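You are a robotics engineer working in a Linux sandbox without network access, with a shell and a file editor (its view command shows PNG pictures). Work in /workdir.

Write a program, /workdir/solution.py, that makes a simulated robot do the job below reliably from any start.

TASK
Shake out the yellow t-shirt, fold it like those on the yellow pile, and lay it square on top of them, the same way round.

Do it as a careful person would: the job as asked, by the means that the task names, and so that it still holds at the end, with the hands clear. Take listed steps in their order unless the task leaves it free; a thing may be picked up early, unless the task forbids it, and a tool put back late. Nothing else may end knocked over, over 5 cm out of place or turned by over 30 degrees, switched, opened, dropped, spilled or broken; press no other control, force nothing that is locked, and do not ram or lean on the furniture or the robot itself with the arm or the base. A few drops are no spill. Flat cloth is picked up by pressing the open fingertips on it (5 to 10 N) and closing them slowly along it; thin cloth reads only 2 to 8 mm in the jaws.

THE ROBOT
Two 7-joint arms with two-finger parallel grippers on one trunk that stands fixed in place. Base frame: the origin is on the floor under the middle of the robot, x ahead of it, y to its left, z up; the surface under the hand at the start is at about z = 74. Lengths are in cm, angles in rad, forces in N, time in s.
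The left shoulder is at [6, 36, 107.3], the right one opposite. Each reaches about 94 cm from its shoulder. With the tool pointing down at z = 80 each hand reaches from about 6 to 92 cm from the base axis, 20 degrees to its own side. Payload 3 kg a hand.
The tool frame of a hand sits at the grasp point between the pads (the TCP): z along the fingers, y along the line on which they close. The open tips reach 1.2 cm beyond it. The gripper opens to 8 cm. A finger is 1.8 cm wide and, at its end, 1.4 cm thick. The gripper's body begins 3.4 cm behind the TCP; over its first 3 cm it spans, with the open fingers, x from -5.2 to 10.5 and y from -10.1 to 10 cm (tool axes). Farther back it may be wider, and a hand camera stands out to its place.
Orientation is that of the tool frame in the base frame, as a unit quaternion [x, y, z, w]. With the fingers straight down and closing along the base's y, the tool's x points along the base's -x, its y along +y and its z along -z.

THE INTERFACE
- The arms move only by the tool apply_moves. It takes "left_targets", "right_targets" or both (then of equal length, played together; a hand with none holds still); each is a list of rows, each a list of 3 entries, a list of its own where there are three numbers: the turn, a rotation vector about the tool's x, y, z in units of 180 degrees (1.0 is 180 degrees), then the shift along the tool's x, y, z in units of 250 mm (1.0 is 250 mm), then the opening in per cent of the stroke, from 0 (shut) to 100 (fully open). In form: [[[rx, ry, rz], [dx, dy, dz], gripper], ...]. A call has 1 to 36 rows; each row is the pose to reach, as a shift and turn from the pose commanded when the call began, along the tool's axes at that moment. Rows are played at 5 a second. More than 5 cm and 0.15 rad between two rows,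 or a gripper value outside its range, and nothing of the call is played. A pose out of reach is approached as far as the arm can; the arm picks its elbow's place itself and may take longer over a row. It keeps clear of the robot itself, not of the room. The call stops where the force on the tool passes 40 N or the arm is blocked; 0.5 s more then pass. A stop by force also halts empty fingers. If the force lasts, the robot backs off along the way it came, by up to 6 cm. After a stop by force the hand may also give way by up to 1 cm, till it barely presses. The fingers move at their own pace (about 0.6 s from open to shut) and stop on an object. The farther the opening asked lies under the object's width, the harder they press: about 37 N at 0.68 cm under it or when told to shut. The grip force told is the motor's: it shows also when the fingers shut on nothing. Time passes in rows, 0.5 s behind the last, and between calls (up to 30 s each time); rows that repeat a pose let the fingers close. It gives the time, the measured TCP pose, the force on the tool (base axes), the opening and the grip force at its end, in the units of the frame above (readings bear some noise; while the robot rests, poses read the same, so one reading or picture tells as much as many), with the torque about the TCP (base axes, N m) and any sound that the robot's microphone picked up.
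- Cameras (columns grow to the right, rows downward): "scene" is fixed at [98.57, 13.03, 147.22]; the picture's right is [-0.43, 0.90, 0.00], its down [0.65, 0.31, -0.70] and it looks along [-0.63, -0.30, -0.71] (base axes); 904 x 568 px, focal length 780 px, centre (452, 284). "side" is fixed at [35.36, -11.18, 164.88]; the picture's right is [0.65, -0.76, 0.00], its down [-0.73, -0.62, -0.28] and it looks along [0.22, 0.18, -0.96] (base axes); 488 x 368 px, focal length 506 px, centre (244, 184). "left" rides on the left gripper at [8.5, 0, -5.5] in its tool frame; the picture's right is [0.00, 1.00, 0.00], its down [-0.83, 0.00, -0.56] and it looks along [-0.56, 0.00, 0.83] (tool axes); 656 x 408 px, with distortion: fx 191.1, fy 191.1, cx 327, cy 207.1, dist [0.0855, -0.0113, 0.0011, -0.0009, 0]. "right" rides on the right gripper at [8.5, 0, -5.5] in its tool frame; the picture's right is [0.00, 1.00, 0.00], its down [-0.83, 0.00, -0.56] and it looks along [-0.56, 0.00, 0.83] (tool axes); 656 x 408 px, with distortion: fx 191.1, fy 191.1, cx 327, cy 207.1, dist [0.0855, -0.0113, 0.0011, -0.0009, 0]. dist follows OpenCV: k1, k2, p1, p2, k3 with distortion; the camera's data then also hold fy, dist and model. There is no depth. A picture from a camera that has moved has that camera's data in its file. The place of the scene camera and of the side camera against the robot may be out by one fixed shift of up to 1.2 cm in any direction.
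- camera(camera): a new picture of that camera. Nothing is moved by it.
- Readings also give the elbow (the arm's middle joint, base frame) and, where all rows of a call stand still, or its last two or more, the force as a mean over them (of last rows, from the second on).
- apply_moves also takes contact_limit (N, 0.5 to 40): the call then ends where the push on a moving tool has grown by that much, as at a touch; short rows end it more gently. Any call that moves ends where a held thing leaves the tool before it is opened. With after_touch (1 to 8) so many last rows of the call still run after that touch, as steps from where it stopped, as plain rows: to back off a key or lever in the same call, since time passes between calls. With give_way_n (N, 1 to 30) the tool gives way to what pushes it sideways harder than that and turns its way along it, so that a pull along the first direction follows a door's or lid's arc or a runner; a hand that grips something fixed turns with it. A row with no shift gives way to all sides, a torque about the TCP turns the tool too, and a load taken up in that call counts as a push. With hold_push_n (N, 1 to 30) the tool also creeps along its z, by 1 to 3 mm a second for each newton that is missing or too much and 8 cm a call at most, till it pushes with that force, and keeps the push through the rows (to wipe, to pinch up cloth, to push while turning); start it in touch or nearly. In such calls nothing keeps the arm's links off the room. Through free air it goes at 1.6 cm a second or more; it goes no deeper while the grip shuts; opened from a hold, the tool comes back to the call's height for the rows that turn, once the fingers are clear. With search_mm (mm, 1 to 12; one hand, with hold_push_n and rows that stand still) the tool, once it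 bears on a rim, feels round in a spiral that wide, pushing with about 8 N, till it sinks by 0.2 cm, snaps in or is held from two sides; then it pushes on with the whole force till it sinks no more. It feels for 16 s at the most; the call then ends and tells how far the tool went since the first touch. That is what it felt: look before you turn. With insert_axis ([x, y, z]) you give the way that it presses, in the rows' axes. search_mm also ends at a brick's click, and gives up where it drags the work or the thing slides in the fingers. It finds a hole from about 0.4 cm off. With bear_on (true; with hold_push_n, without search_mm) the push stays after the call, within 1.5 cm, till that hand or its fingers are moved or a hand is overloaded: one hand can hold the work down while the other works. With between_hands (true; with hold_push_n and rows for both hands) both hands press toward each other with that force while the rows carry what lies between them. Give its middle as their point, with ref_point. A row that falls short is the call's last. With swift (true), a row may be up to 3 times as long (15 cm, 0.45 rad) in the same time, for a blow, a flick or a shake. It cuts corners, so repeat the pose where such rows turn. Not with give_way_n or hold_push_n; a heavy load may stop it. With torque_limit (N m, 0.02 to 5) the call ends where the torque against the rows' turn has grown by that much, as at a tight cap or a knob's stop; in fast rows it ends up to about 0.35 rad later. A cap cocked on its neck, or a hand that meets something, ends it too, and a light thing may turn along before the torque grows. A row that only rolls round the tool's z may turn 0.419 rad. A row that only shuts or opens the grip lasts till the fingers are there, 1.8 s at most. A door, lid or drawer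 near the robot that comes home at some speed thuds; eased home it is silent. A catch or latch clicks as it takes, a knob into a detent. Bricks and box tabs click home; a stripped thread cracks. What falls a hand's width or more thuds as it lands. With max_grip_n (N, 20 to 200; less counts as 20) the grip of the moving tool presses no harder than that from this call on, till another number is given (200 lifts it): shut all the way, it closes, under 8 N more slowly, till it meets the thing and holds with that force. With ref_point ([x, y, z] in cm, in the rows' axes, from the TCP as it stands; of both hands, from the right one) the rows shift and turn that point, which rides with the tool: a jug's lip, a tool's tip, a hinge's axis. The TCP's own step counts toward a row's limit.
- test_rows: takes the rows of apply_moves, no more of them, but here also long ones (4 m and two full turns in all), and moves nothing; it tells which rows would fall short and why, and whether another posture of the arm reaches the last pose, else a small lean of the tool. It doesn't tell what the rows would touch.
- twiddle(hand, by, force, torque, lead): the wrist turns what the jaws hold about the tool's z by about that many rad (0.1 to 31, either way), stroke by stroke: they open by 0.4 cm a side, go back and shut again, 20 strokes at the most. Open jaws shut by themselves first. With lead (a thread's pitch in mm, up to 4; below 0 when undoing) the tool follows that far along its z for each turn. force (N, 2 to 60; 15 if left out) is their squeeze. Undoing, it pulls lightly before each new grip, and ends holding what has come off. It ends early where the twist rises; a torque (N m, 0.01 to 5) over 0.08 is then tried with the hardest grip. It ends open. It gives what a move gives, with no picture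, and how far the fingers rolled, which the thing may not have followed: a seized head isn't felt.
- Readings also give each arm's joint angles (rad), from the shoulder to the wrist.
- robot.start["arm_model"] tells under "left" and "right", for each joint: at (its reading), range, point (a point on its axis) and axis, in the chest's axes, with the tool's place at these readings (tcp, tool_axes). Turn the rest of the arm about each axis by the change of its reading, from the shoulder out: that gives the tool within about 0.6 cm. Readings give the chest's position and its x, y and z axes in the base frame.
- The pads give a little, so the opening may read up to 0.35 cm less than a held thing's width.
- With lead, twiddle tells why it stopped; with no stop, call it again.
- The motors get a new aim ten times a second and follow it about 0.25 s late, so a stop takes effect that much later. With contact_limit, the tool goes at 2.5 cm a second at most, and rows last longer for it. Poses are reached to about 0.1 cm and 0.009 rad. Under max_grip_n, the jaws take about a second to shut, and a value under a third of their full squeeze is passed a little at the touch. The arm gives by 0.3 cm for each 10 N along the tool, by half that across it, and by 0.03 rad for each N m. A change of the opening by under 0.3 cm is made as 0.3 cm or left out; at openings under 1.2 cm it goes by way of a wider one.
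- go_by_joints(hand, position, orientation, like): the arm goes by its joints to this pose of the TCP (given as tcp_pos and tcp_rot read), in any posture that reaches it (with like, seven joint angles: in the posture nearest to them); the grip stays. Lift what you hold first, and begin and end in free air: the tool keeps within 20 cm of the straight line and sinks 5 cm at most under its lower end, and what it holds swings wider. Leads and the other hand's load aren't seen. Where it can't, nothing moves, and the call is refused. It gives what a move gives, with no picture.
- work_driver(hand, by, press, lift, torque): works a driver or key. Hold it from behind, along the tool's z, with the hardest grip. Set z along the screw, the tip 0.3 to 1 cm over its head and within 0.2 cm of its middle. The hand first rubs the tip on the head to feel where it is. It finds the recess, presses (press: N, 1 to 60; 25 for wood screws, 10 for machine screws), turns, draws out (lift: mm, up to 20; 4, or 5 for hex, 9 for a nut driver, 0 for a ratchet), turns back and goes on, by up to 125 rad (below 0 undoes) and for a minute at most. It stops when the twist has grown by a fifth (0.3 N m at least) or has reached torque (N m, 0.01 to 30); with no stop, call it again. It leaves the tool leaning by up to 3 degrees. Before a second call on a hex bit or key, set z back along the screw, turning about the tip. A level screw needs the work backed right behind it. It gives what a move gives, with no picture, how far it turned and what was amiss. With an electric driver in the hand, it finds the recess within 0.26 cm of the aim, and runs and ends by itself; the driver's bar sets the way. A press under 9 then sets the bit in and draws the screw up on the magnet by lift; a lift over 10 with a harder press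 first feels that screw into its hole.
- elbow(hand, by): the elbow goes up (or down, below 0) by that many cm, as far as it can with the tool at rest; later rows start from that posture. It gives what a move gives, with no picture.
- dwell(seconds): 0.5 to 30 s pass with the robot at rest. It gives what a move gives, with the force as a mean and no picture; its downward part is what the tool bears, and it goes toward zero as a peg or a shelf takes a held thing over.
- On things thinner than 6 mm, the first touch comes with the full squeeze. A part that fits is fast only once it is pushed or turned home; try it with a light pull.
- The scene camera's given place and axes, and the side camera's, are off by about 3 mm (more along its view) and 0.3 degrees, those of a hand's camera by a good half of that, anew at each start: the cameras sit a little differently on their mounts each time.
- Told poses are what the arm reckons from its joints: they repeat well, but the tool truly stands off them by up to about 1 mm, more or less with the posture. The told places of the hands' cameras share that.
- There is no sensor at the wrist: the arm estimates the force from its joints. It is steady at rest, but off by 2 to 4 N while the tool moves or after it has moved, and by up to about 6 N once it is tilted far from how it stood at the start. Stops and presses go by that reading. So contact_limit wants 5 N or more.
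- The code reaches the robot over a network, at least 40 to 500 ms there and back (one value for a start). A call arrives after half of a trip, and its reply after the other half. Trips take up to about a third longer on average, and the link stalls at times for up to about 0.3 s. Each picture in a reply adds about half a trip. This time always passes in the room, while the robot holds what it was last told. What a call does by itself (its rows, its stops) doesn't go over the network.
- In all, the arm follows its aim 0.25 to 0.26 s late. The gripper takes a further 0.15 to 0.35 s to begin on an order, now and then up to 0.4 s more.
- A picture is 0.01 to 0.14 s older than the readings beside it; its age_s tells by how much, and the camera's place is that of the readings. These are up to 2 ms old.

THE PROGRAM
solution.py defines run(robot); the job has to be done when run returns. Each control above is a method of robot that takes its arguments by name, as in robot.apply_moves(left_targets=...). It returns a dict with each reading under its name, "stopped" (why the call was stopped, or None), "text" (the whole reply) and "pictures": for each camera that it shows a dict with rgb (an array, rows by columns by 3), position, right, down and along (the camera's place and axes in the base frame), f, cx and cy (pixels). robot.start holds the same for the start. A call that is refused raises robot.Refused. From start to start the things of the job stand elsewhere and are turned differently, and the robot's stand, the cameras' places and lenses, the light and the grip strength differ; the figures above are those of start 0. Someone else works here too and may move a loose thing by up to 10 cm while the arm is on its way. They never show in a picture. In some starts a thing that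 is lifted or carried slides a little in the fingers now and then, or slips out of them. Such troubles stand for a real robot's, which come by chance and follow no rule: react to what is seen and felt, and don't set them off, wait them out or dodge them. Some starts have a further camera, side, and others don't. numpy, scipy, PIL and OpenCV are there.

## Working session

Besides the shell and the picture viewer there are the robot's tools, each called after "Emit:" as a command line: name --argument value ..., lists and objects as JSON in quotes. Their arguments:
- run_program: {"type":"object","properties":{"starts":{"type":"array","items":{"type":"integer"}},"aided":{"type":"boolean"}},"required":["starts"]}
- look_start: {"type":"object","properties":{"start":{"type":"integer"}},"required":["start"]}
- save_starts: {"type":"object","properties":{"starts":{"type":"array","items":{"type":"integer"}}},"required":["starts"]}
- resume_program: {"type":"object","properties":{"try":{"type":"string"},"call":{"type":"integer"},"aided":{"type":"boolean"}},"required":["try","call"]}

Start 0 reads:
t: 0.0
left_tcp_pos: [66.1, 21.66, 100.5]
left_tcp_rot: [-0.001, 1.0, 0.0, 0.0]
left_contact_force: [0.0, 0.0, 0.0]
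left_moment: [0.0, 0.0, 0.0]
left_opening: 7.99
left_finger_force: 0.1
left_joint angles: [0.145, 0.274, 0.098, 1.883, -0.031, 0.986, 0.257]
left_elbow: [22.11, 32.91, 135.48]
right_tcp_pos: [48.72, -25.95, 109.08]
right_tcp_rot: [-0.001, 1.0, 0.0, -0.001]
right_contact_force: [0.0, 0.0, 0.0]
right_moment: [0.0, 0.0, 0.0]
right_opening: 7.99
right_finger_force: 0.1
right_joint angles: [0.099, -0.346, 0.12, 2.382, 0.045, 1.105, 0.192]
right_elbow: [2.9, -35.29, 139.79]
chest position: [-0.01, -0.01, 107.29]
chest axes: [[1.0, 0.0004, 0.0], [-0.0004, 1.0, 0.0], [0.0, 0.0, 1.0]]
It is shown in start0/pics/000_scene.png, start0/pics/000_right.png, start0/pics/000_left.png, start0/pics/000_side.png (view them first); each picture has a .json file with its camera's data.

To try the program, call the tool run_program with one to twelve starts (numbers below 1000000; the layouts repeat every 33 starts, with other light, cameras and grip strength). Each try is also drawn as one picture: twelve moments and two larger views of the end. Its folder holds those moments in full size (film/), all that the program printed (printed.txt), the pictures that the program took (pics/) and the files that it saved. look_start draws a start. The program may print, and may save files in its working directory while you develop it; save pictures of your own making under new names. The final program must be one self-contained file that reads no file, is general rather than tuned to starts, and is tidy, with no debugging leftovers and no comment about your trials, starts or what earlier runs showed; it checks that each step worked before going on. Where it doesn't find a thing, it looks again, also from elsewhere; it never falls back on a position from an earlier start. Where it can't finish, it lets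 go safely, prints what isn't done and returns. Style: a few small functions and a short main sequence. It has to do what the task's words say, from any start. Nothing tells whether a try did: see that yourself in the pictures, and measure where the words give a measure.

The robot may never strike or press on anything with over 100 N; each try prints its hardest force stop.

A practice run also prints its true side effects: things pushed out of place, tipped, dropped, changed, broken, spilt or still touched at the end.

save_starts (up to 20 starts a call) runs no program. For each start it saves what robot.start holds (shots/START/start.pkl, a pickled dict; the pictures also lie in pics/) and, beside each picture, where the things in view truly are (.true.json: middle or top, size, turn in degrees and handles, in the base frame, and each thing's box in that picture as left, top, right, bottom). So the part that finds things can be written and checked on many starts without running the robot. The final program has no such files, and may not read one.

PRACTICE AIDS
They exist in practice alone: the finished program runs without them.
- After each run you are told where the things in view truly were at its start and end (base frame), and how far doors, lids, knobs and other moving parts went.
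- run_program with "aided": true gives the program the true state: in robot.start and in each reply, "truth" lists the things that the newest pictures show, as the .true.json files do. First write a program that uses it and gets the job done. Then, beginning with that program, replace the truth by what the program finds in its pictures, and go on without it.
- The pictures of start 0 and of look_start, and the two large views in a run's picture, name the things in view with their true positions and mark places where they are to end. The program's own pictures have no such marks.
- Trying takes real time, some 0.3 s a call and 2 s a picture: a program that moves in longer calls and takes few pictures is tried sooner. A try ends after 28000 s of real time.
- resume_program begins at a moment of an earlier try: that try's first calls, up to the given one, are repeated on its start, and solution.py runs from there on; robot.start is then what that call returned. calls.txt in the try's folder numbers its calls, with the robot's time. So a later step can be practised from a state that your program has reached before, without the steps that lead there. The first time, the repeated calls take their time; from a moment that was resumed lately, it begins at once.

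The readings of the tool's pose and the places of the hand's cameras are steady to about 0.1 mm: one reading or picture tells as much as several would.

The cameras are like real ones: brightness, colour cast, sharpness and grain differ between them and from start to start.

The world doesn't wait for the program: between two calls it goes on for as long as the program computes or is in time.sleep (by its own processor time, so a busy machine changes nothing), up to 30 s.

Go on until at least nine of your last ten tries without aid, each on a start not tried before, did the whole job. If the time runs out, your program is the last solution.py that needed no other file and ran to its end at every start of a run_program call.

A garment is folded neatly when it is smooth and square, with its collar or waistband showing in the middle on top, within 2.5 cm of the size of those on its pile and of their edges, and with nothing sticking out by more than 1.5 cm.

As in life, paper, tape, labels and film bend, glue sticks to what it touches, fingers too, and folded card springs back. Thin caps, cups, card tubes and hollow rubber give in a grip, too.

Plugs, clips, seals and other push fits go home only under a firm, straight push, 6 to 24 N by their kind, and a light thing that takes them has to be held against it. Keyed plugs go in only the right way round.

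```bash
cd /workdir; ls -laR . | head -60; nproc; free -g; python3 -c "import sys, numpy, scipy, cv2, PIL; print(sys.version, numpy.__version__, scipy.__version__, cv2.__version__, PIL.__version__)"; pip list 2>/dev/null
```

```text
.:
total 16
drwxr-xr-x  4 agent agent 4096 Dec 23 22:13 .
drwxr-xr-x 22 root  root  4096 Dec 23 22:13 ..
drwxr-xr-x  2 agent agent 4096 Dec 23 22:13 pics
drwxr-xr-x  3 agent agent 4096 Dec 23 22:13 start0

./pics:
total 8
drwxr-xr-x 2 agent agent 4096 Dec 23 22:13 .
drwxr-xr-x 4 agent agent 4096 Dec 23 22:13 ..

./start0:
total 12
drwxr-xr-x 3 agent agent 4096 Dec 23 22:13 .
drwxr-xr-x 4 agent agent 4096 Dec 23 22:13 ..
drwxr-xr-x 2 agent agent 4096 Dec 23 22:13 pics

./start0/pics:
total 1612
drwxr-xr-x 2 agent agent   4096 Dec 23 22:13 .
drwxr-xr-x 3 agent agent   4096 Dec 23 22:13 ..
-rw-r--r-- 1 agent agent    271 Jan  1  1970 000_left.json
-rw-r--r-- 1 agent agent 301375 Jan  1  1970 000_left.png
-rw-r--r-- 1 agent agent    272 Jan  1  1970 000_right.json
-rw-r--r-- 1 agent agent 338717 Jan  1  1970 000_right.png
-rw-r--r-- 1 agent agent    196 Jan  1  1970 000_scene.json
-rw-r--r-- 1 agent agent 702697 Jan  1  1970 000_scene.png
-rw-r--r-- 1 agent agent    196 Jan  1  1970 000_side.json
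-rw-r--r-- 1 agent agent 274909 Jan  1  1970 000_side.png
2
               total        used        free      shared  buff/cache   available
Mem:               3           0           3           0           0           3
Swap:              0           0           0
3.13.15 (main, Aug  5 2026, 12:25:43) [GCC 15.3.0] 2.3.5 1.16.1 4.12.0 12.3.0
```

View /workdir/start0/pics/000_scene.png

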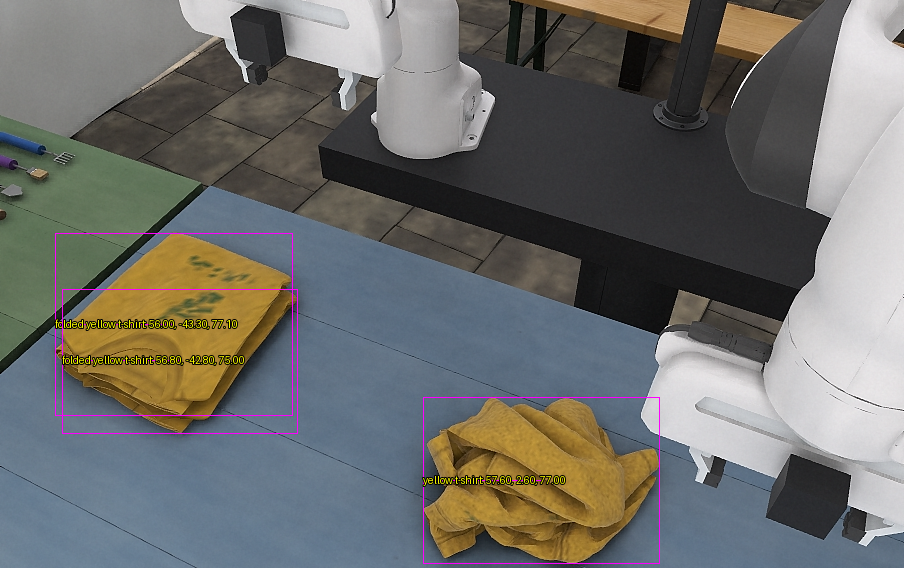

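View /workdir/start0/pics/000_right.png

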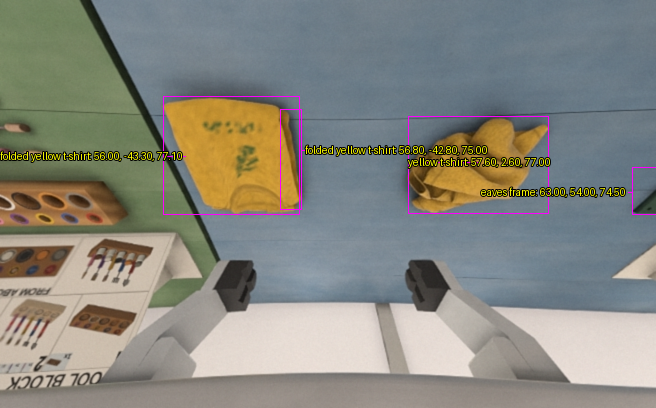

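View /workdir/start0/pics/000_left.png

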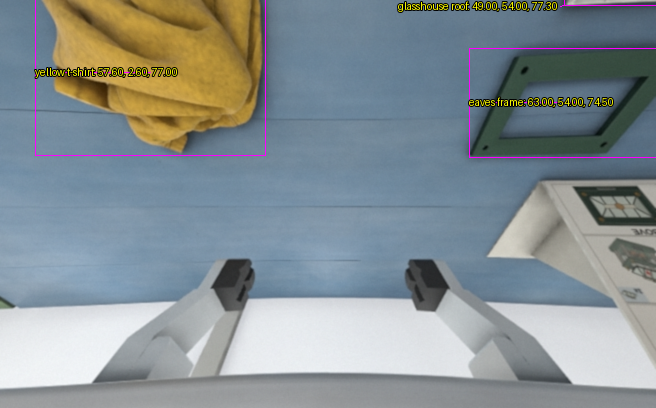

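View /workdir/start0/pics/000_side.png

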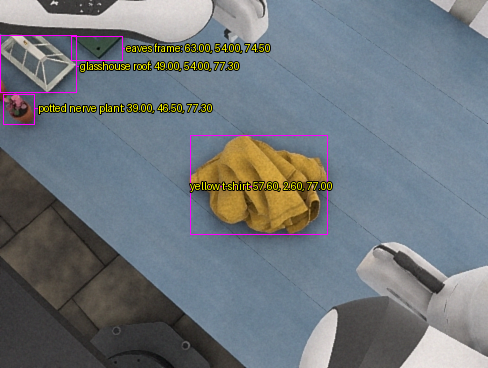

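Emit:
save_starts --starts '[0,1,2,3,4,5,6,7,8,9,10,11,12,13,14,15,16,17,18,19]'

```text
shots/0: start.pkl, pics/000_scene.true.json, pics/000_right.true.json, pics/000_left.true.json, pics/000_side.true.json
shots/1: start.pkl, pics/000_scene.true.json, pics/000_right.true.json, pics/000_left.true.json, pics/000_side.true.json
shots/2: start.pkl, pics/000_scene.true.json, pics/000_right.true.json, pics/000_left.true.json, pics/000_side.true.json
shots/3: start.pkl, pics/000_scene.true.json, pics/000_right.true.json, pics/000_left.true.json, pics/000_side.true.json
shots/4: start.pkl, pics/000_scene.true.json, pics/000_right.true.json, pics/000_left.true.json, pics/000_side.true.json
shots/5: start.pkl, pics/000_scene.true.json, pics/000_right.true.json, pics/000_left.true.json, pics/000_side.true.json
shots/6: start.pkl, pics/000_scene.true.json, pics/000_right.true.json, pics/000_left.true.json, pics/000_side.true.json
shots/7: start.pkl, pics/000_scene.true.json, pics/000_right.true.json, pics/000_left.true.json, pics/000_side.true.json
shots/8: start.pkl, pics/000_scene.true.json, pics/000_right.true.json, pics/000_left.true.json, pics/000_side.true.json
shots/9: start.pkl, pics/000_scene.true.json, pics/000_right.true.json, pics/000_left.true.json, pics/000_side.true.json
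shots/10: start.pkl, pics/000_scene.true.json, pics/000_right.true.json, pics/000_left.true.json, pics/000_side.true.json
shots/11: start.pkl, pics/000_scene.true.json, pics/000_right.true.json, pics/000_left.true.json, pics/000_side.true.json
shots/12: start.pkl, pics/000_scene.true.json, pics/000_right.true.json, pics/000_left.true.json, pics/000_side.true.json
shots/13: start.pkl, pics/000_scene.true.json, pics/000_right.true.json, pics/000_left.true.json, pics/000_side.true.json
shots/14: start.pkl, pics/000_scene.true.json, pics/000_right.true.json, pics/000_left.true.json, pics/000_side.true.json
shots/15: start.pkl, pics/000_scene.true.json, pics/000_right.true.json, pics/000_left.true.json, pics/000_side.true.json
shots/16: start.pkl, pics/000_scene.true.json, pics/000_right.true.json, pics/000_left.true.json, pics/000_side.true.json
shots/17: start.pkl, pics/000_scene.true.json, pics/000_right.true.json, pics/000_left.true.json, pics/000_side.true.json
shots/18: start.pkl, pics/000_scene.true.json, pics/000_right.true.json, pics/000_left.true.json, pics/000_side.true.json
shots/19: start.pkl, pics/000_scene.true.json, pics/000_right.true.json, pics/000_left.true.json, pics/000_side.true.json
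```

```bash
cd /workdir; cat start0/pics/*.json; ls -R shots | head -40
```

```text
{"position": [57.63, 21.71, 105.87], "right": [0.0002, 1.0, 0.0021], "down": [0.8272, -0.0014, 0.5618], "along": [0.5618, 0.0016, -0.8272], "f": 191.1, "cx": 327.0, "cy": 207.1, "fy": 191.1, "dist": [0.0855, -0.0113, 0.0011, -0.0009, 0], "model": "radial", "age_s": 0.03}{"position": [40.24, -26.02, 114.63], "right": [0.0001, 1.0, 0.0014], "down": [0.8284, -0.001, 0.5601], "along": [0.5601, 0.0011, -0.8284], "f": 191.1, "cx": 327.0, "cy": 207.1, "fy": 191.1, "dist": [0.0855, -0.0113, 0.0011, -0.0009, 0], "model": "radial", "age_s": 0.023}{"position": [98.57, 13.03, 147.22], "right": [-0.4277, 0.9039, 0.0], "down": [0.6454, 0.3053, -0.7002], "along": [-0.6329, -0.2995, -0.7139], "f": 780.3, "cx": 452.0, "cy": 284.0, "age_s": 0.125}{"position": [35.36, -11.18, 164.88], "right": [0.6459, -0.7634, 0.0], "down": [-0.7317, -0.6192, -0.2849], "along": [0.2175, 0.184, -0.9586], "f": 505.5, "cx": 244.0, "cy": 184.0, "age_s": 0.116}shots:
0
1
10
11
12
13
14
15
16
17
18
19
2
3
4
5
6
7
8
9

shots/0:
pics
start.pkl

shots/0/pics:
000_left.json
000_left.png
000_left.true.json
000_right.json
000_right.png
000_right.true.json
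000_scene.json
000_scene.png
000_scene.true.json
000_side.json
000_side.png
000_side.true.json
```

Emit:
save_starts --starts '[20,21,22,23,24,25,26,27,28,29,30,31,32,33,34,35]'

```text
shots/20: start.pkl, pics/000_scene.true.json, pics/000_right.true.json, pics/000_left.true.json, pics/000_side.true.json
shots/21: start.pkl, pics/000_scene.true.json, pics/000_right.true.json, pics/000_left.true.json, pics/000_side.true.json
shots/22: start.pkl, pics/000_scene.true.json, pics/000_right.true.json, pics/000_left.true.json, pics/000_side.true.json
shots/23: start.pkl, pics/000_scene.true.json, pics/000_right.true.json, pics/000_left.true.json, pics/000_side.true.json
shots/24: start.pkl, pics/000_scene.true.json, pics/000_right.true.json, pics/000_left.true.json, pics/000_side.true.json
shots/25: start.pkl, pics/000_scene.true.json, pics/000_right.true.json, pics/000_left.true.json, pics/000_side.true.json
shots/26: start.pkl, pics/000_scene.true.json, pics/000_right.true.json, pics/000_left.true.json, pics/000_side.true.json
shots/27: start.pkl, pics/000_scene.true.json, pics/000_right.true.json, pics/000_left.true.json, pics/000_side.true.json
shots/28: start.pkl, pics/000_scene.true.json, pics/000_right.true.json, pics/000_left.true.json, pics/000_side.true.json
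shots/29: start.pkl, pics/000_scene.true.json, pics/000_right.true.json, pics/000_left.true.json, pics/000_side.true.json
shots/30: start.pkl, pics/000_scene.true.json, pics/000_right.true.json, pics/000_left.true.json, pics/000_side.true.json
shots/31: start.pkl, pics/000_scene.true.json, pics/000_right.true.json, pics/000_left.true.json, pics/000_side.true.json
shots/32: start.pkl, pics/000_scene.true.json, pics/000_right.true.json, pics/000_left.true.json, pics/000_side.true.json
shots/33: start.pkl, pics/000_scene.true.json, pics/000_right.true.json, pics/000_left.true.json, pics/000_side.true.json
shots/34: start.pkl, pics/000_scene.true.json, pics/000_right.true.json, pics/000_left.true.json, pics/000_side.true.json
shots/35: start.pkl, pics/000_scene.true.json, pics/000_right.true.json, pics/000_left.true.json, pics/000_side.true.json
```

```bash
cd /workdir; cat shots/0/pics/000_scene.true.json; echo; cat shots/0/pics/000_right.true.json; echo; python3 -c "
import pickle
s=pickle.load(open('shots/0/start.pkl','rb'))
for k,v in s.items():
    if k=='pictures':
        for c,p in v.items(): print(c,{a:(b if a!='rgb' else b.shape) for a,b in p.items()})
    else: print(k,':',v)
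"
```

```text
{"time_s": 0.0, "things": [{"name": "yellow t-shirt", "centre": [57.6, 2.6, 77.0], "corners": [[49.0, 12.8, 75.5], [55.8, -7.8, 75.3], [68.6, -1.8, 74.6], [58.4, 12.7, 74.9]], "top_z": 82.8, "own_corners": [[50.0, 5.3, 74.2], [56.3, -0.1, 74.5], [55.8, -5.8, 74.1], [52.8, 11.9, 74.1]], "lies_open": 0.18, "neck": [67.3, -0.6, 74.9], "box": [423, 397, 659, 563]}, {"name": "folded yellow t-shirt", "centre": [56.0, -43.3, 77.1], "size": [21.5, 24.4, 2.1], "yaw": -89.0, "tilt": 0, "foot_top_z": [76.1, 78.1], "box": [55, 233, 292, 415]}, {"name": "folded yellow t-shirt", "centre": [56.8, -42.8, 75.0], "size": [21.5, 24.4, 2.1], "yaw": -91.0, "tilt": 0, "foot_top_z": [73.8, 76.2], "box": [62, 289, 297, 433]}, {"name": "eaves frame", "centre": [63.0, 54.0, 74.5], "size": [18.8, 12.2, 1.0], "yaw": -90.0, "tilt": 0, "foot_top_z": [74.0, 75.0]}, {"name": "potted nerve plant", "centre": [39.0, 46.5, 77.3], "size": [3.8, 3.8, 6.7], "yaw": -90.0, "tilt": 0, "foot_top_z": [74.0, 80.7]}, {"name": "glasshouse roof", "centre": [49.0, 54.0, 77.3], "size": [14.4, 7.8, 6.7], "yaw": -90.0, "tilt": 0, "foot_top_z": [74.0, 80.7]}]}
{"time_s": 0.0, "things": [{"name": "yellow t-shirt", "centre": [57.6, 2.6, 77.0], "corners": [[49.0, 12.8, 75.5], [55.8, -7.8, 75.3], [68.6, -1.8, 74.6], [58.4, 12.7, 74.9]], "top_z": 82.8, "own_corners": [[50.0, 5.3, 74.2], [56.3, -0.1, 74.5], [55.8, -5.8, 74.1], [52.8, 11.9, 74.1]], "lies_open": 0.18, "neck": [67.3, -0.6, 74.9], "box": [408, 116, 548, 213]}, {"name": "folded yellow t-shirt", "centre": [56.0, -43.3, 77.1], "size": [21.5, 24.4, 2.1], "yaw": -89.0, "tilt": 0, "foot_top_z": [76.1, 78.1], "box": [163, 96, 299, 214]}, {"name": "folded yellow t-shirt", "centre": [56.8, -42.8, 75.0], "size": [21.5, 24.4, 2.1], "yaw": -91.0, "tilt": 0, "foot_top_z":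 [73.8, 76.2], "box": [280, 109, 301, 209]}, {"name": "eaves frame", "centre": [63.0, 54.0, 74.5], "size": [18.8, 12.2, 1.0], "yaw": -90.0, "tilt": 0, "foot_top_z": [74.0, 75.0], "box": [632, 167, 681, 214]}, {"name": "potted nerve plant", "centre": [39.0, 46.5, 77.3], "size": [3.8, 3.8, 6.7], "yaw": -90.0, "tilt": 0, "foot_top_z": [74.0, 80.7]}, {"name": "glasshouse roof", "centre": [49.0, 54.0, 77.3], "size": [14.4, 7.8, 6.7], "yaw": -90.0, "tilt": 0, "foot_top_z": [74.0, 80.7]}]}
stopped : None
text : t: 0.0
left_tcp_pos: [66.1, 21.66, 100.5]
left_tcp_rot: [-0.001, 1.0, 0.0, 0.0]
left_contact_force: [0.0, 0.0, 0.0]
left_moment: [0.0, 0.0, 0.0]
left_opening: 7.99
left_finger_force: 0.1
left_joint angles: [0.145, 0.274, 0.098, 1.883, -0.031, 0.986, 0.257]
left_elbow: [22.11, 32.91, 135.48]
right_tcp_pos: [48.72, -25.95, 109.08]
right_tcp_rot: [-0.001, 1.0, 0.0, -0.001]
right_contact_force: [0.0, 0.0, 0.0]
right_moment: [0.0, 0.0, 0.0]
right_opening: 7.99
right_finger_force: 0.1
right_joint angles: [0.099, -0.346, 0.12, 2.382, 0.045, 1.105, 0.192]
right_elbow: [2.9, -35.29, 139.79]
chest position: [-0.01, -0.01, 107.29]
chest axes: [[1.0, 0.0004, 0.0], [-0.0004, 1.0, 0.0], [0.0, 0.0, 1.0]]
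t : 0.0
left_tcp_pos : [66.1, 21.66, 100.5]
left_tcp_rot : [-0.001, 1.0, 0.0, 0.0]
left_contact_force : [0.0, 0.0, 0.0]
left_moment : [0.0, 0.0, 0.0]
left_opening : 7.99
left_finger_force : 0.1
left_joint angles : [0.145, 0.274, 0.098, 1.883, -0.031, 0.986, 0.257]
left_elbow : [22.11, 32.91, 135.48]
right_tcp_pos : [48.72, -25.95, 109.08]
right_tcp_rot : [-0.001, 1.0, 0.0, -0.001]
right_contact_force : [0.0, 0.0, 0.0]
right_moment : [0.0, 0.0, 0.0]
right_opening : 7.99
right_finger_force : 0.1
right_joint angles : [0.099, -0.346, 0.12, 2.382, 0.045, 1.105, 0.192]
right_elbow : [2.9, -35.29, 139.79]
chest position : [-0.01, -0.01, 107.29]
chest axes : [[1.0, 0.0004, 0.0], [-0.0004, 1.0, 0.0], [0.0, 0.0, 1.0]]
scene {'position': array([ 98.57,  13.03, 147.22]), 'right': array([-0.4277,  0.9039,  0.    ]), 'down': array([ 0.6454,  0.3053, -0.7002]), 'along': array([-0.6329, -0.2995, -0.7139]), 'f': 780.3, 'cx': 452.0, 'cy': 284.0, 'age_s': 0.125, 'rgb': (568, 904, 3)}
right {'position': array([ 40.24, -26.02, 114.63]), 'right': array([1.0e-04, 1.0e+00, 1.4e-03]), 'down': array([ 0.8284, -0.001 ,  0.5601]), 'along': array([ 0.5601,  0.0011, -0.8284]), 'f': 191.1, 'cx': 327.0, 'cy': 207.1, 'fy': 191.1, 'dist': array([ 0.0855, -0.0113,  0.0011, -0.0009,  0.    ]), 'model': 'radial', 'age_s': 0.023, 'rgb': (408, 656, 3)}
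left {'position': array([ 57.63,  21.71, 105.87]), 'right': array([2.0e-04, 1.0e+00, 2.1e-03]), 'down': array([ 0.8272, -0.0014,  0.5618]), 'along': array([ 0.5618,  0.0016, -0.8272]), 'f': 191.1, 'cx': 327.0, 'cy': 207.1, 'fy': 191.1, 'dist': array([ 0.0855, -0.0113,  0.0011, -0.0009,  0.    ]), 'model': 'radial', 'age_s': 0.03, 'rgb': (408, 656, 3)}
side {'position': array([ 35.36, -11.18, 164.88]), 'right': array([ 0.6459, -0.7634,  0.    ]), 'down': array([-0.7317, -0.6192, -0.2849]), 'along': array([ 0.2175,  0.184 , -0.9586]), 'f': 505.5, 'cx': 244.0, 'cy': 184.0, 'age_s': 0.116, 'rgb': (368, 488, 3)}
arm_model : {'left': {'at': [0.14416, 0.27332, 0.09739, 1.88391, -0.03176, 0.98594, 0.25639], 'range': [[-2.86234, 2.86234], [-1.72788, 1.72788], [-2.86234, 2.86234], [0.10472, 3.03687], [-2.86234, 2.86234], [-0.57596, 3.12414], [-3.64774, 2.07694]], 'point': [[6.0, 36.0, 0.0], [6.0, 36.0, 0.0], [14.44, 34.77, 30.43], [22.15, 32.84, 28.21], [57.6, 23.86, 13.88], [57.6, 23.86, 13.88], [66.11, 21.64, 3.18]], 'axis': [[0.0, 0.0, -1.0], [0.1437, 0.9896, 0.0], [-0.2672, 0.0388, -0.9629], [0.2357, 0.9715, -0.0263], [-0.8067, 0.2106, 0.5522], [0.2528, 0.9675, 0.0003], [0.0001, -0.0003, 1.0]], 'slides': [False, False, False, False, False, False, False], 'tcp': [66.11, 21.64, -6.82], 'tool_axes': [[-1.0, -0.0008, 0.0001], [-0.0008, 1.0, 0.0003], [-0.0001, 0.0003, -1.0]]}, 'right': {'at': [0.09931, -0.34558, 0.12113, 2.38325, 0.04625, 1.10427, 0.19199], 'range': [[-2.86234, 2.86234], [-1.72788, 1.72788], [-2.86234, 2.86234], [0.10472, 3.03687], [-2.86234, 2.86234], [-0.57596, 3.12414], [-3.64774, 2.07694]], 'point': [[6.0, -36.0, 0.0], [6.0, -36.0, 0.0], [-4.65, -37.06, 29.73], [2.92, -35.3, 32.51], [40.12, -27.66, 22.51], [40.12, -27.66, 22.51], [48.74, -25.98, 11.79]], 'axis':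 [[0.0, 0.0, 1.0], [-0.0992, 0.9951, 0.0], [-0.337, -0.0336, 0.9409], [-0.2117, 0.9765, -0.0409], [0.8756, 0.1709, -0.4518], [-0.1914, 0.9815, 0.0003], [-0.0023, -0.0002, -1.0]], 'slides': [False, False, False, False, False, False, False], 'tcp': [48.71, -25.98, 1.79], 'tool_axes': [[-1.0, -0.0006, 0.0023], [-0.0006, 1.0, -0.0002], [-0.0023, -0.0002, -1.0]]}}
```

```bash
cd /workdir; mkdir -p dev viz; cat > dev/mont.py <<'EOF'
import sys, cv2, numpy as np
def montage(ims, cols, w=None, labels=None):
    if w is None: w=ims[0].shape[1]
    out=[]
    for i,im in enumerate(ims):
        if im.ndim==2: im=cv2.cvtColor(im,cv2.COLOR_GRAY2BGR)
        h=int(round(im.shape[0]*w/im.shape[1]))
        im=cv2.resize(im,(w,h),interpolation=cv2.INTER_AREA if w<im.shape[1] else cv2.INTER_CUBIC)
        if labels is not None:
            cv2.putText(im,str(labels[i]),(4,16),0,0.5,(0,0,0),3);cv2.putText(im,str(labels[i]),(4,16),0,0.5,(255,255,255),1)
        out.append(im)
    H=max(i.shape[0] for i in out)
    rows=(len(out)+cols-1)//cols
    M=np.zeros((rows*H,cols*w,3),np.uint8)
    for i,im in enumerate(out):
        r,c=divmod(i,cols); M[r*H:r*H+im.shape[0],c*w:(c+1)*w]=im
    return M
if __name__=='__main__':
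    out,cols,w=sys.argv[1],int(sys.argv[2]),int(sys.argv[3])
    fs=sys.argv[4:]
    cv2.imwrite(out,montage([cv2.imread(f) for f in fs],cols,w,['/'.join(f.split('/')[-3::2]) for f in fs]))
EOF
python3 dev/mont.py viz/s0.png 4 480 $(for i in $(seq 0 17); do echo shots/$i/pics/000_scene.png; done)
python3 dev/mont.py viz/s1.png 4 480 $(for i in $(seq 18 35); do echo shots/$i/pics/000_scene.png; done)
python3 - <<'EOF'
import json,pickle,glob
for i in range(36):
    s=pickle.load(open(f'shots/{i}/start.pkl','rb'))
    th={}
    for f in glob.glob(f'shots/{i}/pics/*.true.json'):
        for t in json.load(open(f))['things']:
            th[(t['name'],tuple(t['centre']))]=t
    print('==',i,list(s['pictures']),s['left_tcp_pos'],s['right_tcp_pos'], s['chest position'], 'scene',s['pictures']['scene']['position'],s['pictures']['scene']['f'], s['pictures']['scene']['rgb'].shape)
    for t in th.values():
        print('    ',t['name'],t['centre'],t.get('size'),t.get('yaw'),t.get('lies_open',''))
EOF
```

```text
== 0 ['scene', 'right', 'left', 'side'] [66.1, 21.66, 100.5] [48.72, -25.95, 109.08] [-0.01, -0.01, 107.29] scene [ 98.57  13.03 147.22] 780.3 (568, 904, 3)
     yellow t-shirt [57.6, 2.6, 77.0] None None 0.18
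     folded yellow t-shirt [56.0, -43.3, 77.1] [21.5, 24.4, 2.1] -89.0 
     folded yellow t-shirt [56.8, -42.8, 75.0] [21.5, 24.4, 2.1] -91.0 
     eaves frame [63.0, 54.0, 74.5] [18.8, 12.2, 1.0] -90.0 
     potted nerve plant [39.0, 46.5, 77.3] [3.8, 3.8, 6.7] -90.0 
     glasshouse roof [49.0, 54.0, 77.3] [14.4, 7.8, 6.7] -90.0 
== 1 ['scene', 'right', 'left', 'side'] [56.64, 30.35, 110.57] [59.87, -11.41, 101.01] [-0.0, 0.0, 107.3] scene [ 27.12  60.31 136.83] 780.3 (568, 904, 3)
     yellow t-shirt [67.5, 12.6, 77.0] None None 0.18
     folded yellow t-shirt [56.0, -33.3, 77.1] [21.5, 24.4, 2.1] -89.0 
     folded yellow t-shirt [56.8, -32.8, 75.0] [21.5, 24.4, 2.1] -91.0 
== 2 ['scene', 'right', 'left', 'side'] [57.55, 31.06, 103.95] [50.12, -21.28, 105.08] [0.01, -0.0, 107.3] scene [ 89.55 -11.43 153.09] 780.3 (568, 904, 3)
     yellow t-shirt [63.8, 0.1, 77.0] None None 0.17
     potted nerve plant [39.0, 46.5, 77.3] [3.8, 3.8, 6.7] -90.0 
     folded yellow t-shirt [56.0, -43.3, 77.1] [21.5, 24.4, 2.1] -89.0 
     glasshouse roof [49.0, 54.0, 77.3] [14.4, 7.8, 6.7] -90.0 
     folded yellow t-shirt [56.8, -42.8, 75.0] [21.5, 24.4, 2.1] -91.0 
     eaves frame [63.0, 54.0, 74.5] [18.8, 12.2, 1.0] -90.0 
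     potted moss [39.0, 54.0, 76.5] [3.8, 3.8, 5.1] -90.0 
== 3 ['scene', 'right', 'left', 'side'] [50.65, 21.61, 104.41] [60.43, -30.19, 109.34] [-0.01, -0.01, 107.29] scene [ 97.16  24.17 147.94] 780.3 (568, 904, 3)
     yellow t-shirt [66.5, -9.5, 77.0] None None 0.18
     potted nerve plant [44.0, 41.5, 77.3] [3.8, 3.8, 6.7] -90.0 
     folded yellow t-shirt [61.0, -48.3, 77.1] [21.5, 24.4, 2.1] -89.0 
     folded yellow t-shirt [61.9, -47.8, 75.0] [21.5, 24.4, 2.1] -91.0 
     glasshouse roof [54.0, 49.0, 77.3] [14.4, 7.8, 6.7] -90.0 
     potted moss [44.0, 49.0, 76.5] [3.8, 3.8, 5.1] -90.0 
     eaves frame [68.0, 49.0, 74.5] [18.8, 12.2, 1.0] -90.0 
== 4 ['scene', 'right', 'left', 'side'] [41.98, 52.41, 100.06] [48.51, 0.99, 110.81] [-0.0, -0.01, 107.32] scene [ 85.59  76.68 183.48] 780.3 (568, 904, 3)
     yellow t-shirt [59.9, 27.8, 77.0] None None 0.17
     potted nerve plant [34.0, 71.5, 77.3] [3.8, 3.8, 6.7] -90.0 
     glasshouse roof [44.0, 79.0, 77.3] [14.4, 7.8, 6.7] -90.0 
     potted moss [34.0, 79.0, 76.5] [3.8, 3.8, 5.1] -90.0 
     folded yellow t-shirt [51.0, -18.3, 77.1] [21.5, 24.4, 2.1] -89.0 
     eaves frame [58.0, 79.0, 74.5] [18.8, 12.2, 1.0] -90.0 
     folded yellow t-shirt [51.8, -17.8, 75.0] [21.5, 24.4, 2.1] -91.0 
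== 5 ['scene', 'right', 'left', 'side'] [43.27, 42.51, 106.68] [48.24, -5.21, 100.59] [0.01, -0.02, 107.31] scene [ 71.6   57.21 144.25] 780.3 (568, 904, 3)
     yellow t-shirt [50.1, 12.8, 77.0] None None 0.18
     folded yellow t-shirt [46.0, -28.3, 77.1] [21.5, 24.4, 2.1] -89.0 
     folded yellow t-shirt [46.8, -27.8, 75.0] [21.5, 24.4, 2.1] -91.0 
     potted nerve plant [29.0, 61.5, 77.3] [3.8, 3.8, 6.7] -90.0 
     glasshouse roof [39.0, 69.0, 77.3] [14.4, 7.8, 6.7] -90.0 
     potted moss [29.0, 69.0, 76.5] [3.8, 3.8, 5.1] -90.0 
     eaves frame [53.0, 69.0, 74.5] [18.8, 12.2, 1.0] -90.0 
== 6 ['scene', 'right', 'left', 'side'] [53.79, 28.0, 105.7] [48.28, -18.12, 102.33] [-0.01, -0.01, 107.3] scene [ 95.32 -30.71 130.38] 780.3 (568, 904, 3)
     yellow t-shirt [61.0, 6.8, 77.0] None None 0.18
     folded yellow t-shirt [51.0, -38.3, 77.1] [21.5, 24.4, 2.1] -89.0 
     folded yellow t-shirt [51.8, -37.8, 75.0] [21.5, 24.4, 2.1] -91.0 
     potted nerve plant [34.0, 51.5, 77.3] [3.8, 3.8, 6.7] -90.0 
     glasshouse roof [44.0, 59.0, 77.3] [14.4, 7.8, 6.7] -90.0 
     eaves frame [58.0, 59.0, 74.5] [18.8, 12.2, 1.0] -90.0 
== 7 ['scene', 'right', 'left', 'side'] [32.97, 43.75, 108.78] [40.69, 5.4, 107.26] [-0.01, 0.0, 107.29] scene [ 67.4   67.75 140.5 ] 780.3 (568, 904, 3)
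     yellow t-shirt [47.3, 28.9, 77.0] None None 0.18
     folded yellow t-shirt [46.0, -13.3, 77.1] [21.5, 24.4, 2.1] -89.0 
     folded yellow t-shirt [46.8, -12.8, 75.0] [21.5, 24.4, 2.1] -91.0 
== 8 ['scene', 'right', 'left', 'side'] [58.59, 29.34, 102.17] [59.22, -20.82, 104.32] [-0.01, -0.0, 107.3] scene [ 97.54  16.41 146.9 ] 780.3 (568, 904, 3)
     yellow t-shirt [58.6, -3.2, 77.0] None None 0.18
     folded yellow t-shirt [56.0, -43.3, 77.1] [21.5, 24.4, 2.1] -89.0 
     folded yellow t-shirt [56.8, -42.8, 75.0] [21.5, 24.4, 2.1] -91.0 
     glasshouse roof [49.0, 54.0, 77.3] [14.4, 7.8, 6.7] -90.0 
     eaves frame [63.0, 54.0, 74.5] [18.8, 12.2, 1.0] -90.0 
== 9 ['scene', 'right', 'left', 'side'] [56.34, 18.37, 108.35] [58.39, -28.81, 108.54] [-0.01, -0.01, 107.31] scene [ 16.83  47.76 132.43] 780.3 (568, 904, 3)
     yellow t-shirt [62.5, 6.7, 77.0] None None 0.18
     folded yellow t-shirt [56.0, -43.3, 77.1] [21.5, 24.4, 2.1] -89.0 
     folded yellow t-shirt [56.8, -42.8, 75.0] [21.5, 24.4, 2.1] -91.0 
== 10 ['scene', 'right', 'left', 'side'] [58.22, 19.57, 108.08] [54.39, -23.06, 103.78] [0.01, 0.01, 107.31] scene [ 23.83  49.23 144.73] 780.3 (568, 904, 3)
     yellow t-shirt [53.3, -5.0, 77.0] None None 0.18
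     folded yellow t-shirt [46.0, -43.3, 77.1] [21.5, 24.4, 2.1] -89.0 
     folded yellow t-shirt [46.8, -42.8, 75.0] [21.5, 24.4, 2.1] -91.0 
== 11 ['scene', 'right', 'left', 'side'] [50.57, 24.63, 105.95] [52.62, -22.04, 100.89] [-0.0, -0.01, 107.3] scene [ 84.41   5.09 151.4 ] 780.3 (568, 904, 3)
     yellow t-shirt [57.2, 0.5, 77.0] None None 0.18
     folded yellow t-shirt [46.0, -38.3, 77.1] [21.5, 24.4, 2.1] -89.0 
     folded yellow t-shirt [46.8, -37.8, 75.0] [21.5, 24.4, 2.1] -91.0 
     potted nerve plant [29.0, 51.5, 77.3] [3.8, 3.8, 6.7] -90.0 
== 12 ['scene', 'right', 'left', 'side'] [46.4, 31.54, 105.38] [61.75, -15.07, 110.54] [-0.01, -0.0, 107.3] scene [ 93.81  17.45 153.25] 780.3 (568, 904, 3)
     yellow t-shirt [58.0, 14.1, 77.0] None None 0.18
     folded yellow t-shirt [51.0, -28.3, 77.1] [21.5, 24.4, 2.1] -89.0 
     folded yellow t-shirt [51.8, -27.8, 75.0] [21.5, 24.4, 2.1] -91.0 
     potted nerve plant [34.0, 61.5, 77.3] [3.8, 3.8, 6.7] -90.0 
== 13 ['scene', 'right', 'left', 'side'] [50.33, 45.22, 110.78] [40.7, -5.27, 110.95] [0.0, -0.0, 107.31] scene [  8.95  64.21 139.42] 780.3 (568, 904, 3)
     yellow t-shirt [64.5, 18.8, 77.0] None None 0.18
     potted nerve plant [39.0, 61.5, 77.3] [3.8, 3.8, 6.7] -90.0 
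     glasshouse roof [49.0, 69.0, 77.3] [14.4, 7.8, 6.7] -90.0 
     potted moss [39.0, 69.0, 76.5] [3.8, 3.8, 5.1] -90.0 
     folded yellow t-shirt [56.0, -28.3, 77.1] [21.5, 24.4, 2.1] -89.0 
== 14 ['scene', 'right', 'left', 'side'] [38.68, 35.24, 109.14] [48.52, 0.5, 103.17] [-0.01, -0.01, 107.3] scene [ 65.08  73.54 131.48] 780.3 (568, 904, 3)
     yellow t-shirt [60.1, 22.7, 77.0] None None 0.18
     folded yellow t-shirt [56.0, -23.3, 77.1] [21.5, 24.4, 2.1] -89.0 
     folded yellow t-shirt [56.8, -22.8, 75.0] [21.5, 24.4, 2.1] -91.0 
     potted nerve plant [39.0, 66.5, 77.3] [3.8, 3.8, 6.7] -90.0 
== 15 ['scene', 'right', 'left', 'side'] [59.74, 28.58, 101.88] [51.55, -12.53, 108.93] [0.02, 0.0, 107.29] scene [105.36 -16.27 132.87] 780.3 (568, 904, 3)
     yellow t-shirt [61.6, 8.9, 77.0] None None 0.18
     potted nerve plant [44.0, 51.5, 77.3] [3.8, 3.8, 6.7] -90.0 
     glasshouse roof [54.0, 59.0, 77.3] [14.4, 7.8, 6.7] -90.0 
     eaves frame [68.0, 59.0, 74.5] [18.8, 12.2, 1.0] -90.0 
     folded yellow t-shirt [61.0, -38.3, 77.1] [21.5, 24.4, 2.1] -89.0 
     potted moss [44.0, 59.0, 76.5] [3.8, 3.8, 5.1] -90.0 
     folded yellow t-shirt [61.8, -37.8, 75.0] [21.5, 24.4, 2.1] -91.0 
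== 16 ['scene', 'right', 'left', 'side'] [43.82, 42.06, 108.32] [48.44, 2.7, 103.49] [-0.0, 0.01, 107.28] scene [ 20.71  75.69 128.96] 780.3 (568, 904, 3)
     yellow t-shirt [56.7, 20.8, 77.0] None None 0.18
     folded yellow t-shirt [51.0, -18.3, 77.1] [21.5, 24.4, 2.1] -89.0 
     folded yellow t-shirt [51.8, -17.8, 75.0] [21.5, 24.4, 2.1] -91.0 
     potted nerve plant [34.0, 71.5, 77.3] [3.8, 3.8, 6.7] -90.0 
== 17 ['scene', 'right', 'left', 'side'] [58.26, 38.65, 106.84] [54.79, -9.99, 100.85] [0.02, -0.01, 107.31] scene [108.87 -17.66 145.3 ] 780.3 (568, 904, 3)
     yellow t-shirt [74.4, 12.7, 77.0] None None 0.18
     potted nerve plant [59.0, 56.5, 77.3] [3.8, 3.8, 6.7] -90.0 
     potted moss [59.0, 64.0, 76.5] [3.8, 3.8, 5.1] -90.0 
     folded yellow t-shirt [76.0, -33.3, 77.1] [21.5, 24.4, 2.1] -89.0 
     folded yellow t-shirt [76.8, -32.8, 75.0] [21.5, 24.4, 2.1] -91.0 
     glasshouse roof [69.0, 64.0, 77.3] [14.4, 7.8, 6.7] -90.0 
== 18 ['scene', 'right', 'left', 'side'] [42.98, 35.08, 106.8] [40.84, -4.35, 110.31] [-0.0, 0.0, 107.3] scene [ 70.34 -19.52 151.75] 780.3 (568, 904, 3)
     yellow t-shirt [61.0, 18.0, 77.0] None None 0.18
     folded yellow t-shirt [56.0, -23.3, 77.1] [21.5, 24.4, 2.1] -89.0 
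     folded yellow t-shirt [56.8, -22.8, 75.0] [21.5, 24.4, 2.1] -91.0 
     potted nerve plant [39.0, 66.5, 77.3] [3.8, 3.8, 6.7] -90.0 
== 19 ['scene', 'right', 'left', 'side'] [58.01, 15.03, 100.54] [51.38, -22.39, 102.76] [0.0, 0.0, 107.3] scene [ 87.78   9.27 144.95] 780.3 (568, 904, 3)
     yellow t-shirt [56.0, -7.3, 77.0] None None 0.18
     folded yellow t-shirt [51.0, -48.3, 77.1] [21.5, 24.4, 2.1] -89.0 
     folded yellow t-shirt [51.8, -47.8, 75.0] [21.5, 24.4, 2.1] -91.0 
     eaves frame [58.0, 49.0, 74.5] [18.8, 12.2, 1.0] -90.0 
     glasshouse roof [44.0, 49.0, 77.3] [14.4, 7.8, 6.7] -90.0 
== 20 ['scene', 'right', 'left', 'side'] [52.78, 15.9, 109.04] [50.98, -25.57, 108.35] [-0.0, 0.01, 107.31] scene [ 90.87 -34.68 138.26] 780.3 (568, 904, 3)
     yellow t-shirt [57.9, 0.2, 77.0] None None 0.17
     folded yellow t-shirt [51.0, -48.3, 77.1] [21.5, 24.4, 2.1] -89.0 
     folded yellow t-shirt [51.9, -47.8, 75.0] [21.5, 24.4, 2.1] -91.0 
     potted nerve plant [34.0, 41.5, 77.3] [3.8, 3.8, 6.7] -90.0 
== 21 ['scene', 'right', 'left', 'side'] [51.37, 17.68, 105.79] [53.3, -25.89, 108.86] [0.01, 0.01, 107.27] scene [ 74.8   84.14 145.69] 780.3 (568, 904, 3)
     yellow t-shirt [59.5, 2.0, 77.0] None None 0.18
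     folded yellow t-shirt [56.0, -43.3, 77.1] [21.5, 24.4, 2.1] -89.0 
     folded yellow t-shirt [56.8, -42.8, 75.0] [21.5, 24.4, 2.1] -91.0 
     potted nerve plant [39.0, 46.5, 77.3] [3.8, 3.8, 6.7] -90.0 
== 22 ['scene', 'right', 'left', 'side'] [55.84, 32.13, 108.02] [61.94, -11.51, 109.99] [0.01, 0.01, 107.29] scene [ 16.05  63.19 132.03] 780.3 (568, 904, 3)
     yellow t-shirt [63.6, 12.3, 77.0] None None 0.18
     folded yellow t-shirt [56.0, -33.3, 77.1] [21.5, 24.4, 2.1] -89.0 
     folded yellow t-shirt [56.8, -32.8, 75.0] [21.5, 24.4, 2.1] -91.0 
     potted nerve plant [39.0, 56.5, 77.3] [3.8, 3.8, 6.7] -90.0 
== 23 ['scene', 'right', 'left', 'side'] [47.69, 46.16, 108.08] [48.51, 1.84, 105.66] [-0.01, -0.0, 107.31] scene [ 87.2   53.81 139.11] 780.3 (568, 904, 3)
     yellow t-shirt [55.6, 15.2, 77.0] None None 0.18
     folded yellow t-shirt [46.0, -23.3, 77.1] [21.5, 24.4, 2.1] -89.0 
     folded yellow t-shirt [46.8, -22.8, 75.0] [21.5, 24.4, 2.1] -91.0 
     potted nerve plant [29.0, 66.5, 77.3] [3.8, 3.8, 6.7] -90.0 
     glasshouse roof [39.0, 74.0, 77.3] [14.4, 7.8, 6.7] -90.0 
     eaves frame [53.0, 74.0, 74.5] [18.8, 12.2, 1.0] -90.0 
== 24 ['scene', 'right', 'left', 'side'] [37.5, 35.76, 104.27] [62.19, -2.32, 108.46] [-0.01, -0.02, 107.32] scene [ 95.76  53.05 134.28] 780.3 (568, 904, 3)
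     yellow t-shirt [64.1, 21.4, 77.0] None None 0.18
     folded yellow t-shirt [61.0, -23.3, 77.1] [21.5, 24.4, 2.1] -89.0 
     folded yellow t-shirt [61.8, -22.8, 75.0] [21.5, 24.4, 2.1] -91.0 
     potted nerve plant [44.0, 66.5, 77.3] [3.8, 3.8, 6.7] -90.0 
== 25 ['scene', 'right', 'left', 'side'] [55.22, 28.47, 110.2] [52.42, -21.57, 110.45] [-0.01, -0.01, 107.29] scene [ 84.87  51.02 144.71] 780.3 (568, 904, 3)
     yellow t-shirt [66.0, -2.9, 77.0] None None 0.18
     potted nerve plant [49.0, 46.5, 77.3] [3.8, 3.8, 6.7] -90.0 
     folded yellow t-shirt [66.0, -43.3, 77.1] [21.5, 24.4, 2.1] -89.0 
     glasshouse roof [59.0, 54.0, 77.3] [14.4, 7.8, 6.7] -90.0 
     potted moss [49.0, 54.0, 76.5] [3.8, 3.8, 5.1] -90.0 
     folded yellow t-shirt [66.8, -42.8, 75.0] [21.5, 24.4, 2.1] -91.0 
== 26 ['scene', 'right', 'left', 'side'] [54.48, 30.28, 107.45] [56.96, -25.26, 102.73] [0.0, 0.01, 107.31] scene [ 79.03 -46.87 144.11] 780.3 (568, 904, 3)
     yellow t-shirt [66.2, 0.5, 77.0] None None 0.17
     folded yellow t-shirt [61.0, -38.3, 77.1] [21.5, 24.4, 2.1] -89.0 
     folded yellow t-shirt [61.8, -37.8, 75.0] [21.5, 24.4, 2.1] -91.0 
     potted nerve plant [44.0, 51.5, 77.3] [3.8, 3.8, 6.7] -90.0 
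     glasshouse roof [54.0, 59.0, 77.3] [14.4, 7.8, 6.7] -90.0 
     potted moss [44.0, 59.0, 76.5] [3.8, 3.8, 5.1] -90.0 
== 27 ['scene', 'right', 'left', 'side'] [50.02, 21.17, 107.69] [60.77, -16.28, 106.97] [-0.01, -0.01, 107.32] scene [104.89   6.84 138.47] 780.3 (568, 904, 3)
     yellow t-shirt [67.5, 6.5, 77.0] None None 0.18
     folded yellow t-shirt [61.0, -38.3, 77.1] [21.5, 24.4, 2.1] -89.0 
     folded yellow t-shirt [61.8, -37.8, 75.0] [21.5, 24.4, 2.1] -91.0 
     potted nerve plant [44.0, 51.5, 77.3] [3.8, 3.8, 6.7] -90.0 
== 28 ['scene', 'right', 'left', 'side'] [48.02, 21.59, 109.72] [50.52, -18.59, 105.28] [0.0, 0.01, 107.3] scene [ 94.79 -18.86 138.13] 780.3 (568, 904, 3)
     yellow t-shirt [59.3, 0.5, 77.0] None None 0.18
     folded yellow t-shirt [51.0, -38.3, 77.1] [21.5, 24.4, 2.1] -89.0 
     folded yellow t-shirt [51.8, -37.8, 75.0] [21.5, 24.4, 2.1] -91.0 
== 29 ['scene', 'right', 'left', 'side'] [50.59, 27.19, 100.02] [62.88, -27.53, 100.04] [-0.01, -0.0, 107.31] scene [ 95.12  -9.7  153.06] 780.3 (568, 904, 3)
     yellow t-shirt [63.4, -0.9, 77.0] None None 0.17
     folded yellow t-shirt [56.0, -38.3, 77.1] [21.5, 24.4, 2.1] -89.0 
     folded yellow t-shirt [56.8, -37.8, 75.0] [21.5, 24.4, 2.1] -91.0 
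     potted nerve plant [39.0, 51.5, 77.3] [3.8, 3.8, 6.7] -90.0 
     glasshouse roof [49.0, 59.0, 77.3] [14.4, 7.8, 6.7] -90.0 
     potted moss [39.0, 59.0, 76.5] [3.8, 3.8, 5.1] -90.0 
     eaves frame [63.0, 59.0, 74.5] [18.8, 12.2, 1.0] -90.0 
== 30 ['scene', 'right', 'left', 'side'] [41.13, 31.3, 104.0] [58.09, -10.73, 105.31] [-0.0, 0.0, 107.32] scene [ 89.34  28.82 146.11] 780.3 (568, 904, 3)
     yellow t-shirt [54.1, 12.4, 77.0] None None 0.18
     folded yellow t-shirt [46.0, -28.3, 77.1] [21.5, 24.4, 2.1] -89.0 
     folded yellow t-shirt [46.8, -27.8, 75.0] [21.5, 24.4, 2.1] -91.0 
     potted nerve plant [29.0, 61.5, 77.3] [3.8, 3.8, 6.7] -90.0 
== 31 ['scene', 'right', 'left', 'side'] [48.66, 34.41, 106.02] [53.57, 0.06, 106.6] [-0.01, -0.01, 107.31] scene [ 98.77  30.8  138.19] 780.3 (568, 904, 3)
     yellow t-shirt [64.6, 14.6, 77.0] None None 0.18
     folded yellow t-shirt [56.0, -23.3, 77.1] [21.5, 24.4, 2.1] -89.0 
     folded yellow t-shirt [56.8, -22.8, 75.0] [21.5, 24.4, 2.1] -91.0 
     potted nerve plant [39.0, 66.5, 77.3] [3.8, 3.8, 6.7] -90.0 
== 32 ['scene', 'right', 'left', 'side'] [55.68, 27.61, 108.49] [62.56, -26.81, 105.04] [-0.02, 0.02, 107.3] scene [ 35.57 -65.12 130.24] 780.3 (568, 904, 3)
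     yellow t-shirt [61.3, -4.1, 77.0] None None 0.18
     folded yellow t-shirt [56.0, -43.3, 77.1] [21.5, 24.4, 2.1] -89.0 
     folded yellow t-shirt [56.8, -42.8, 75.0] [21.5, 24.4, 2.1] -91.0 
     potted nerve plant [39.0, 46.5, 77.3] [3.8, 3.8, 6.7] -90.0 
     glasshouse roof [49.0, 54.0, 77.3] [14.4, 7.8, 6.7] -90.0 
     eaves frame [63.0, 54.0, 74.5] [18.8, 12.2, 1.0] -90.0 
     potted moss [39.0, 54.0, 76.5] [3.8, 3.8, 5.1] -90.0 
== 33 ['scene', 'right', 'left', 'side'] [47.94, 22.59, 108.06] [52.18, -23.7, 110.49] [0.0, 0.01, 107.28] scene [ 97.28 -34.43 135.31] 780.3 (568, 904, 3)
     yellow t-shirt [57.6, 2.6, 77.0] None None 0.18
     folded yellow t-shirt [56.0, -43.3, 77.1] [21.5, 24.4, 2.1] -89.0 
     potted nerve plant [39.0, 46.5, 77.3] [3.8, 3.8, 6.7] -90.0 
     folded yellow t-shirt [56.8, -42.8, 75.0] [21.5, 24.4, 2.1] -91.0 
     glasshouse roof [49.0, 54.0, 77.3] [14.4, 7.8, 6.7] -90.0 
== 34 ['scene', 'right', 'left', 'side'] [46.78, 36.35, 108.07] [53.94, -14.88, 107.52] [-0.01, 0.01, 107.31] scene [  9.94  58.   131.43] 780.3 (568, 904, 3)
     yellow t-shirt [67.5, 12.6, 77.0] None None 0.18
     folded yellow t-shirt [56.0, -33.3, 77.1] [21.5, 24.4, 2.1] -89.0 
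     folded yellow t-shirt [56.8, -32.8, 75.0] [21.5, 24.4, 2.1] -91.0 
     potted nerve plant [39.0, 56.5, 77.3] [3.8, 3.8, 6.7] -90.0 
     glasshouse roof [49.0, 64.0, 77.3] [14.4, 7.8, 6.7] -90.0 
     potted moss [39.0, 64.0, 76.5] [3.8, 3.8, 5.1] -90.0 
== 35 ['scene', 'right', 'left', 'side'] [57.35, 20.78, 110.5] [48.66, -22.68, 109.39] [0.02, -0.0, 107.29] scene [ 98.65 -11.18 146.19] 780.3 (568, 904, 3)
     yellow t-shirt [63.8, 0.1, 77.0] None None 0.17
     folded yellow t-shirt [56.0, -43.3, 77.1] [21.5, 24.4, 2.1] -89.0 
     folded yellow t-shirt [56.8, -42.8, 75.0] [21.5, 24.4, 2.1] -91.0 
```

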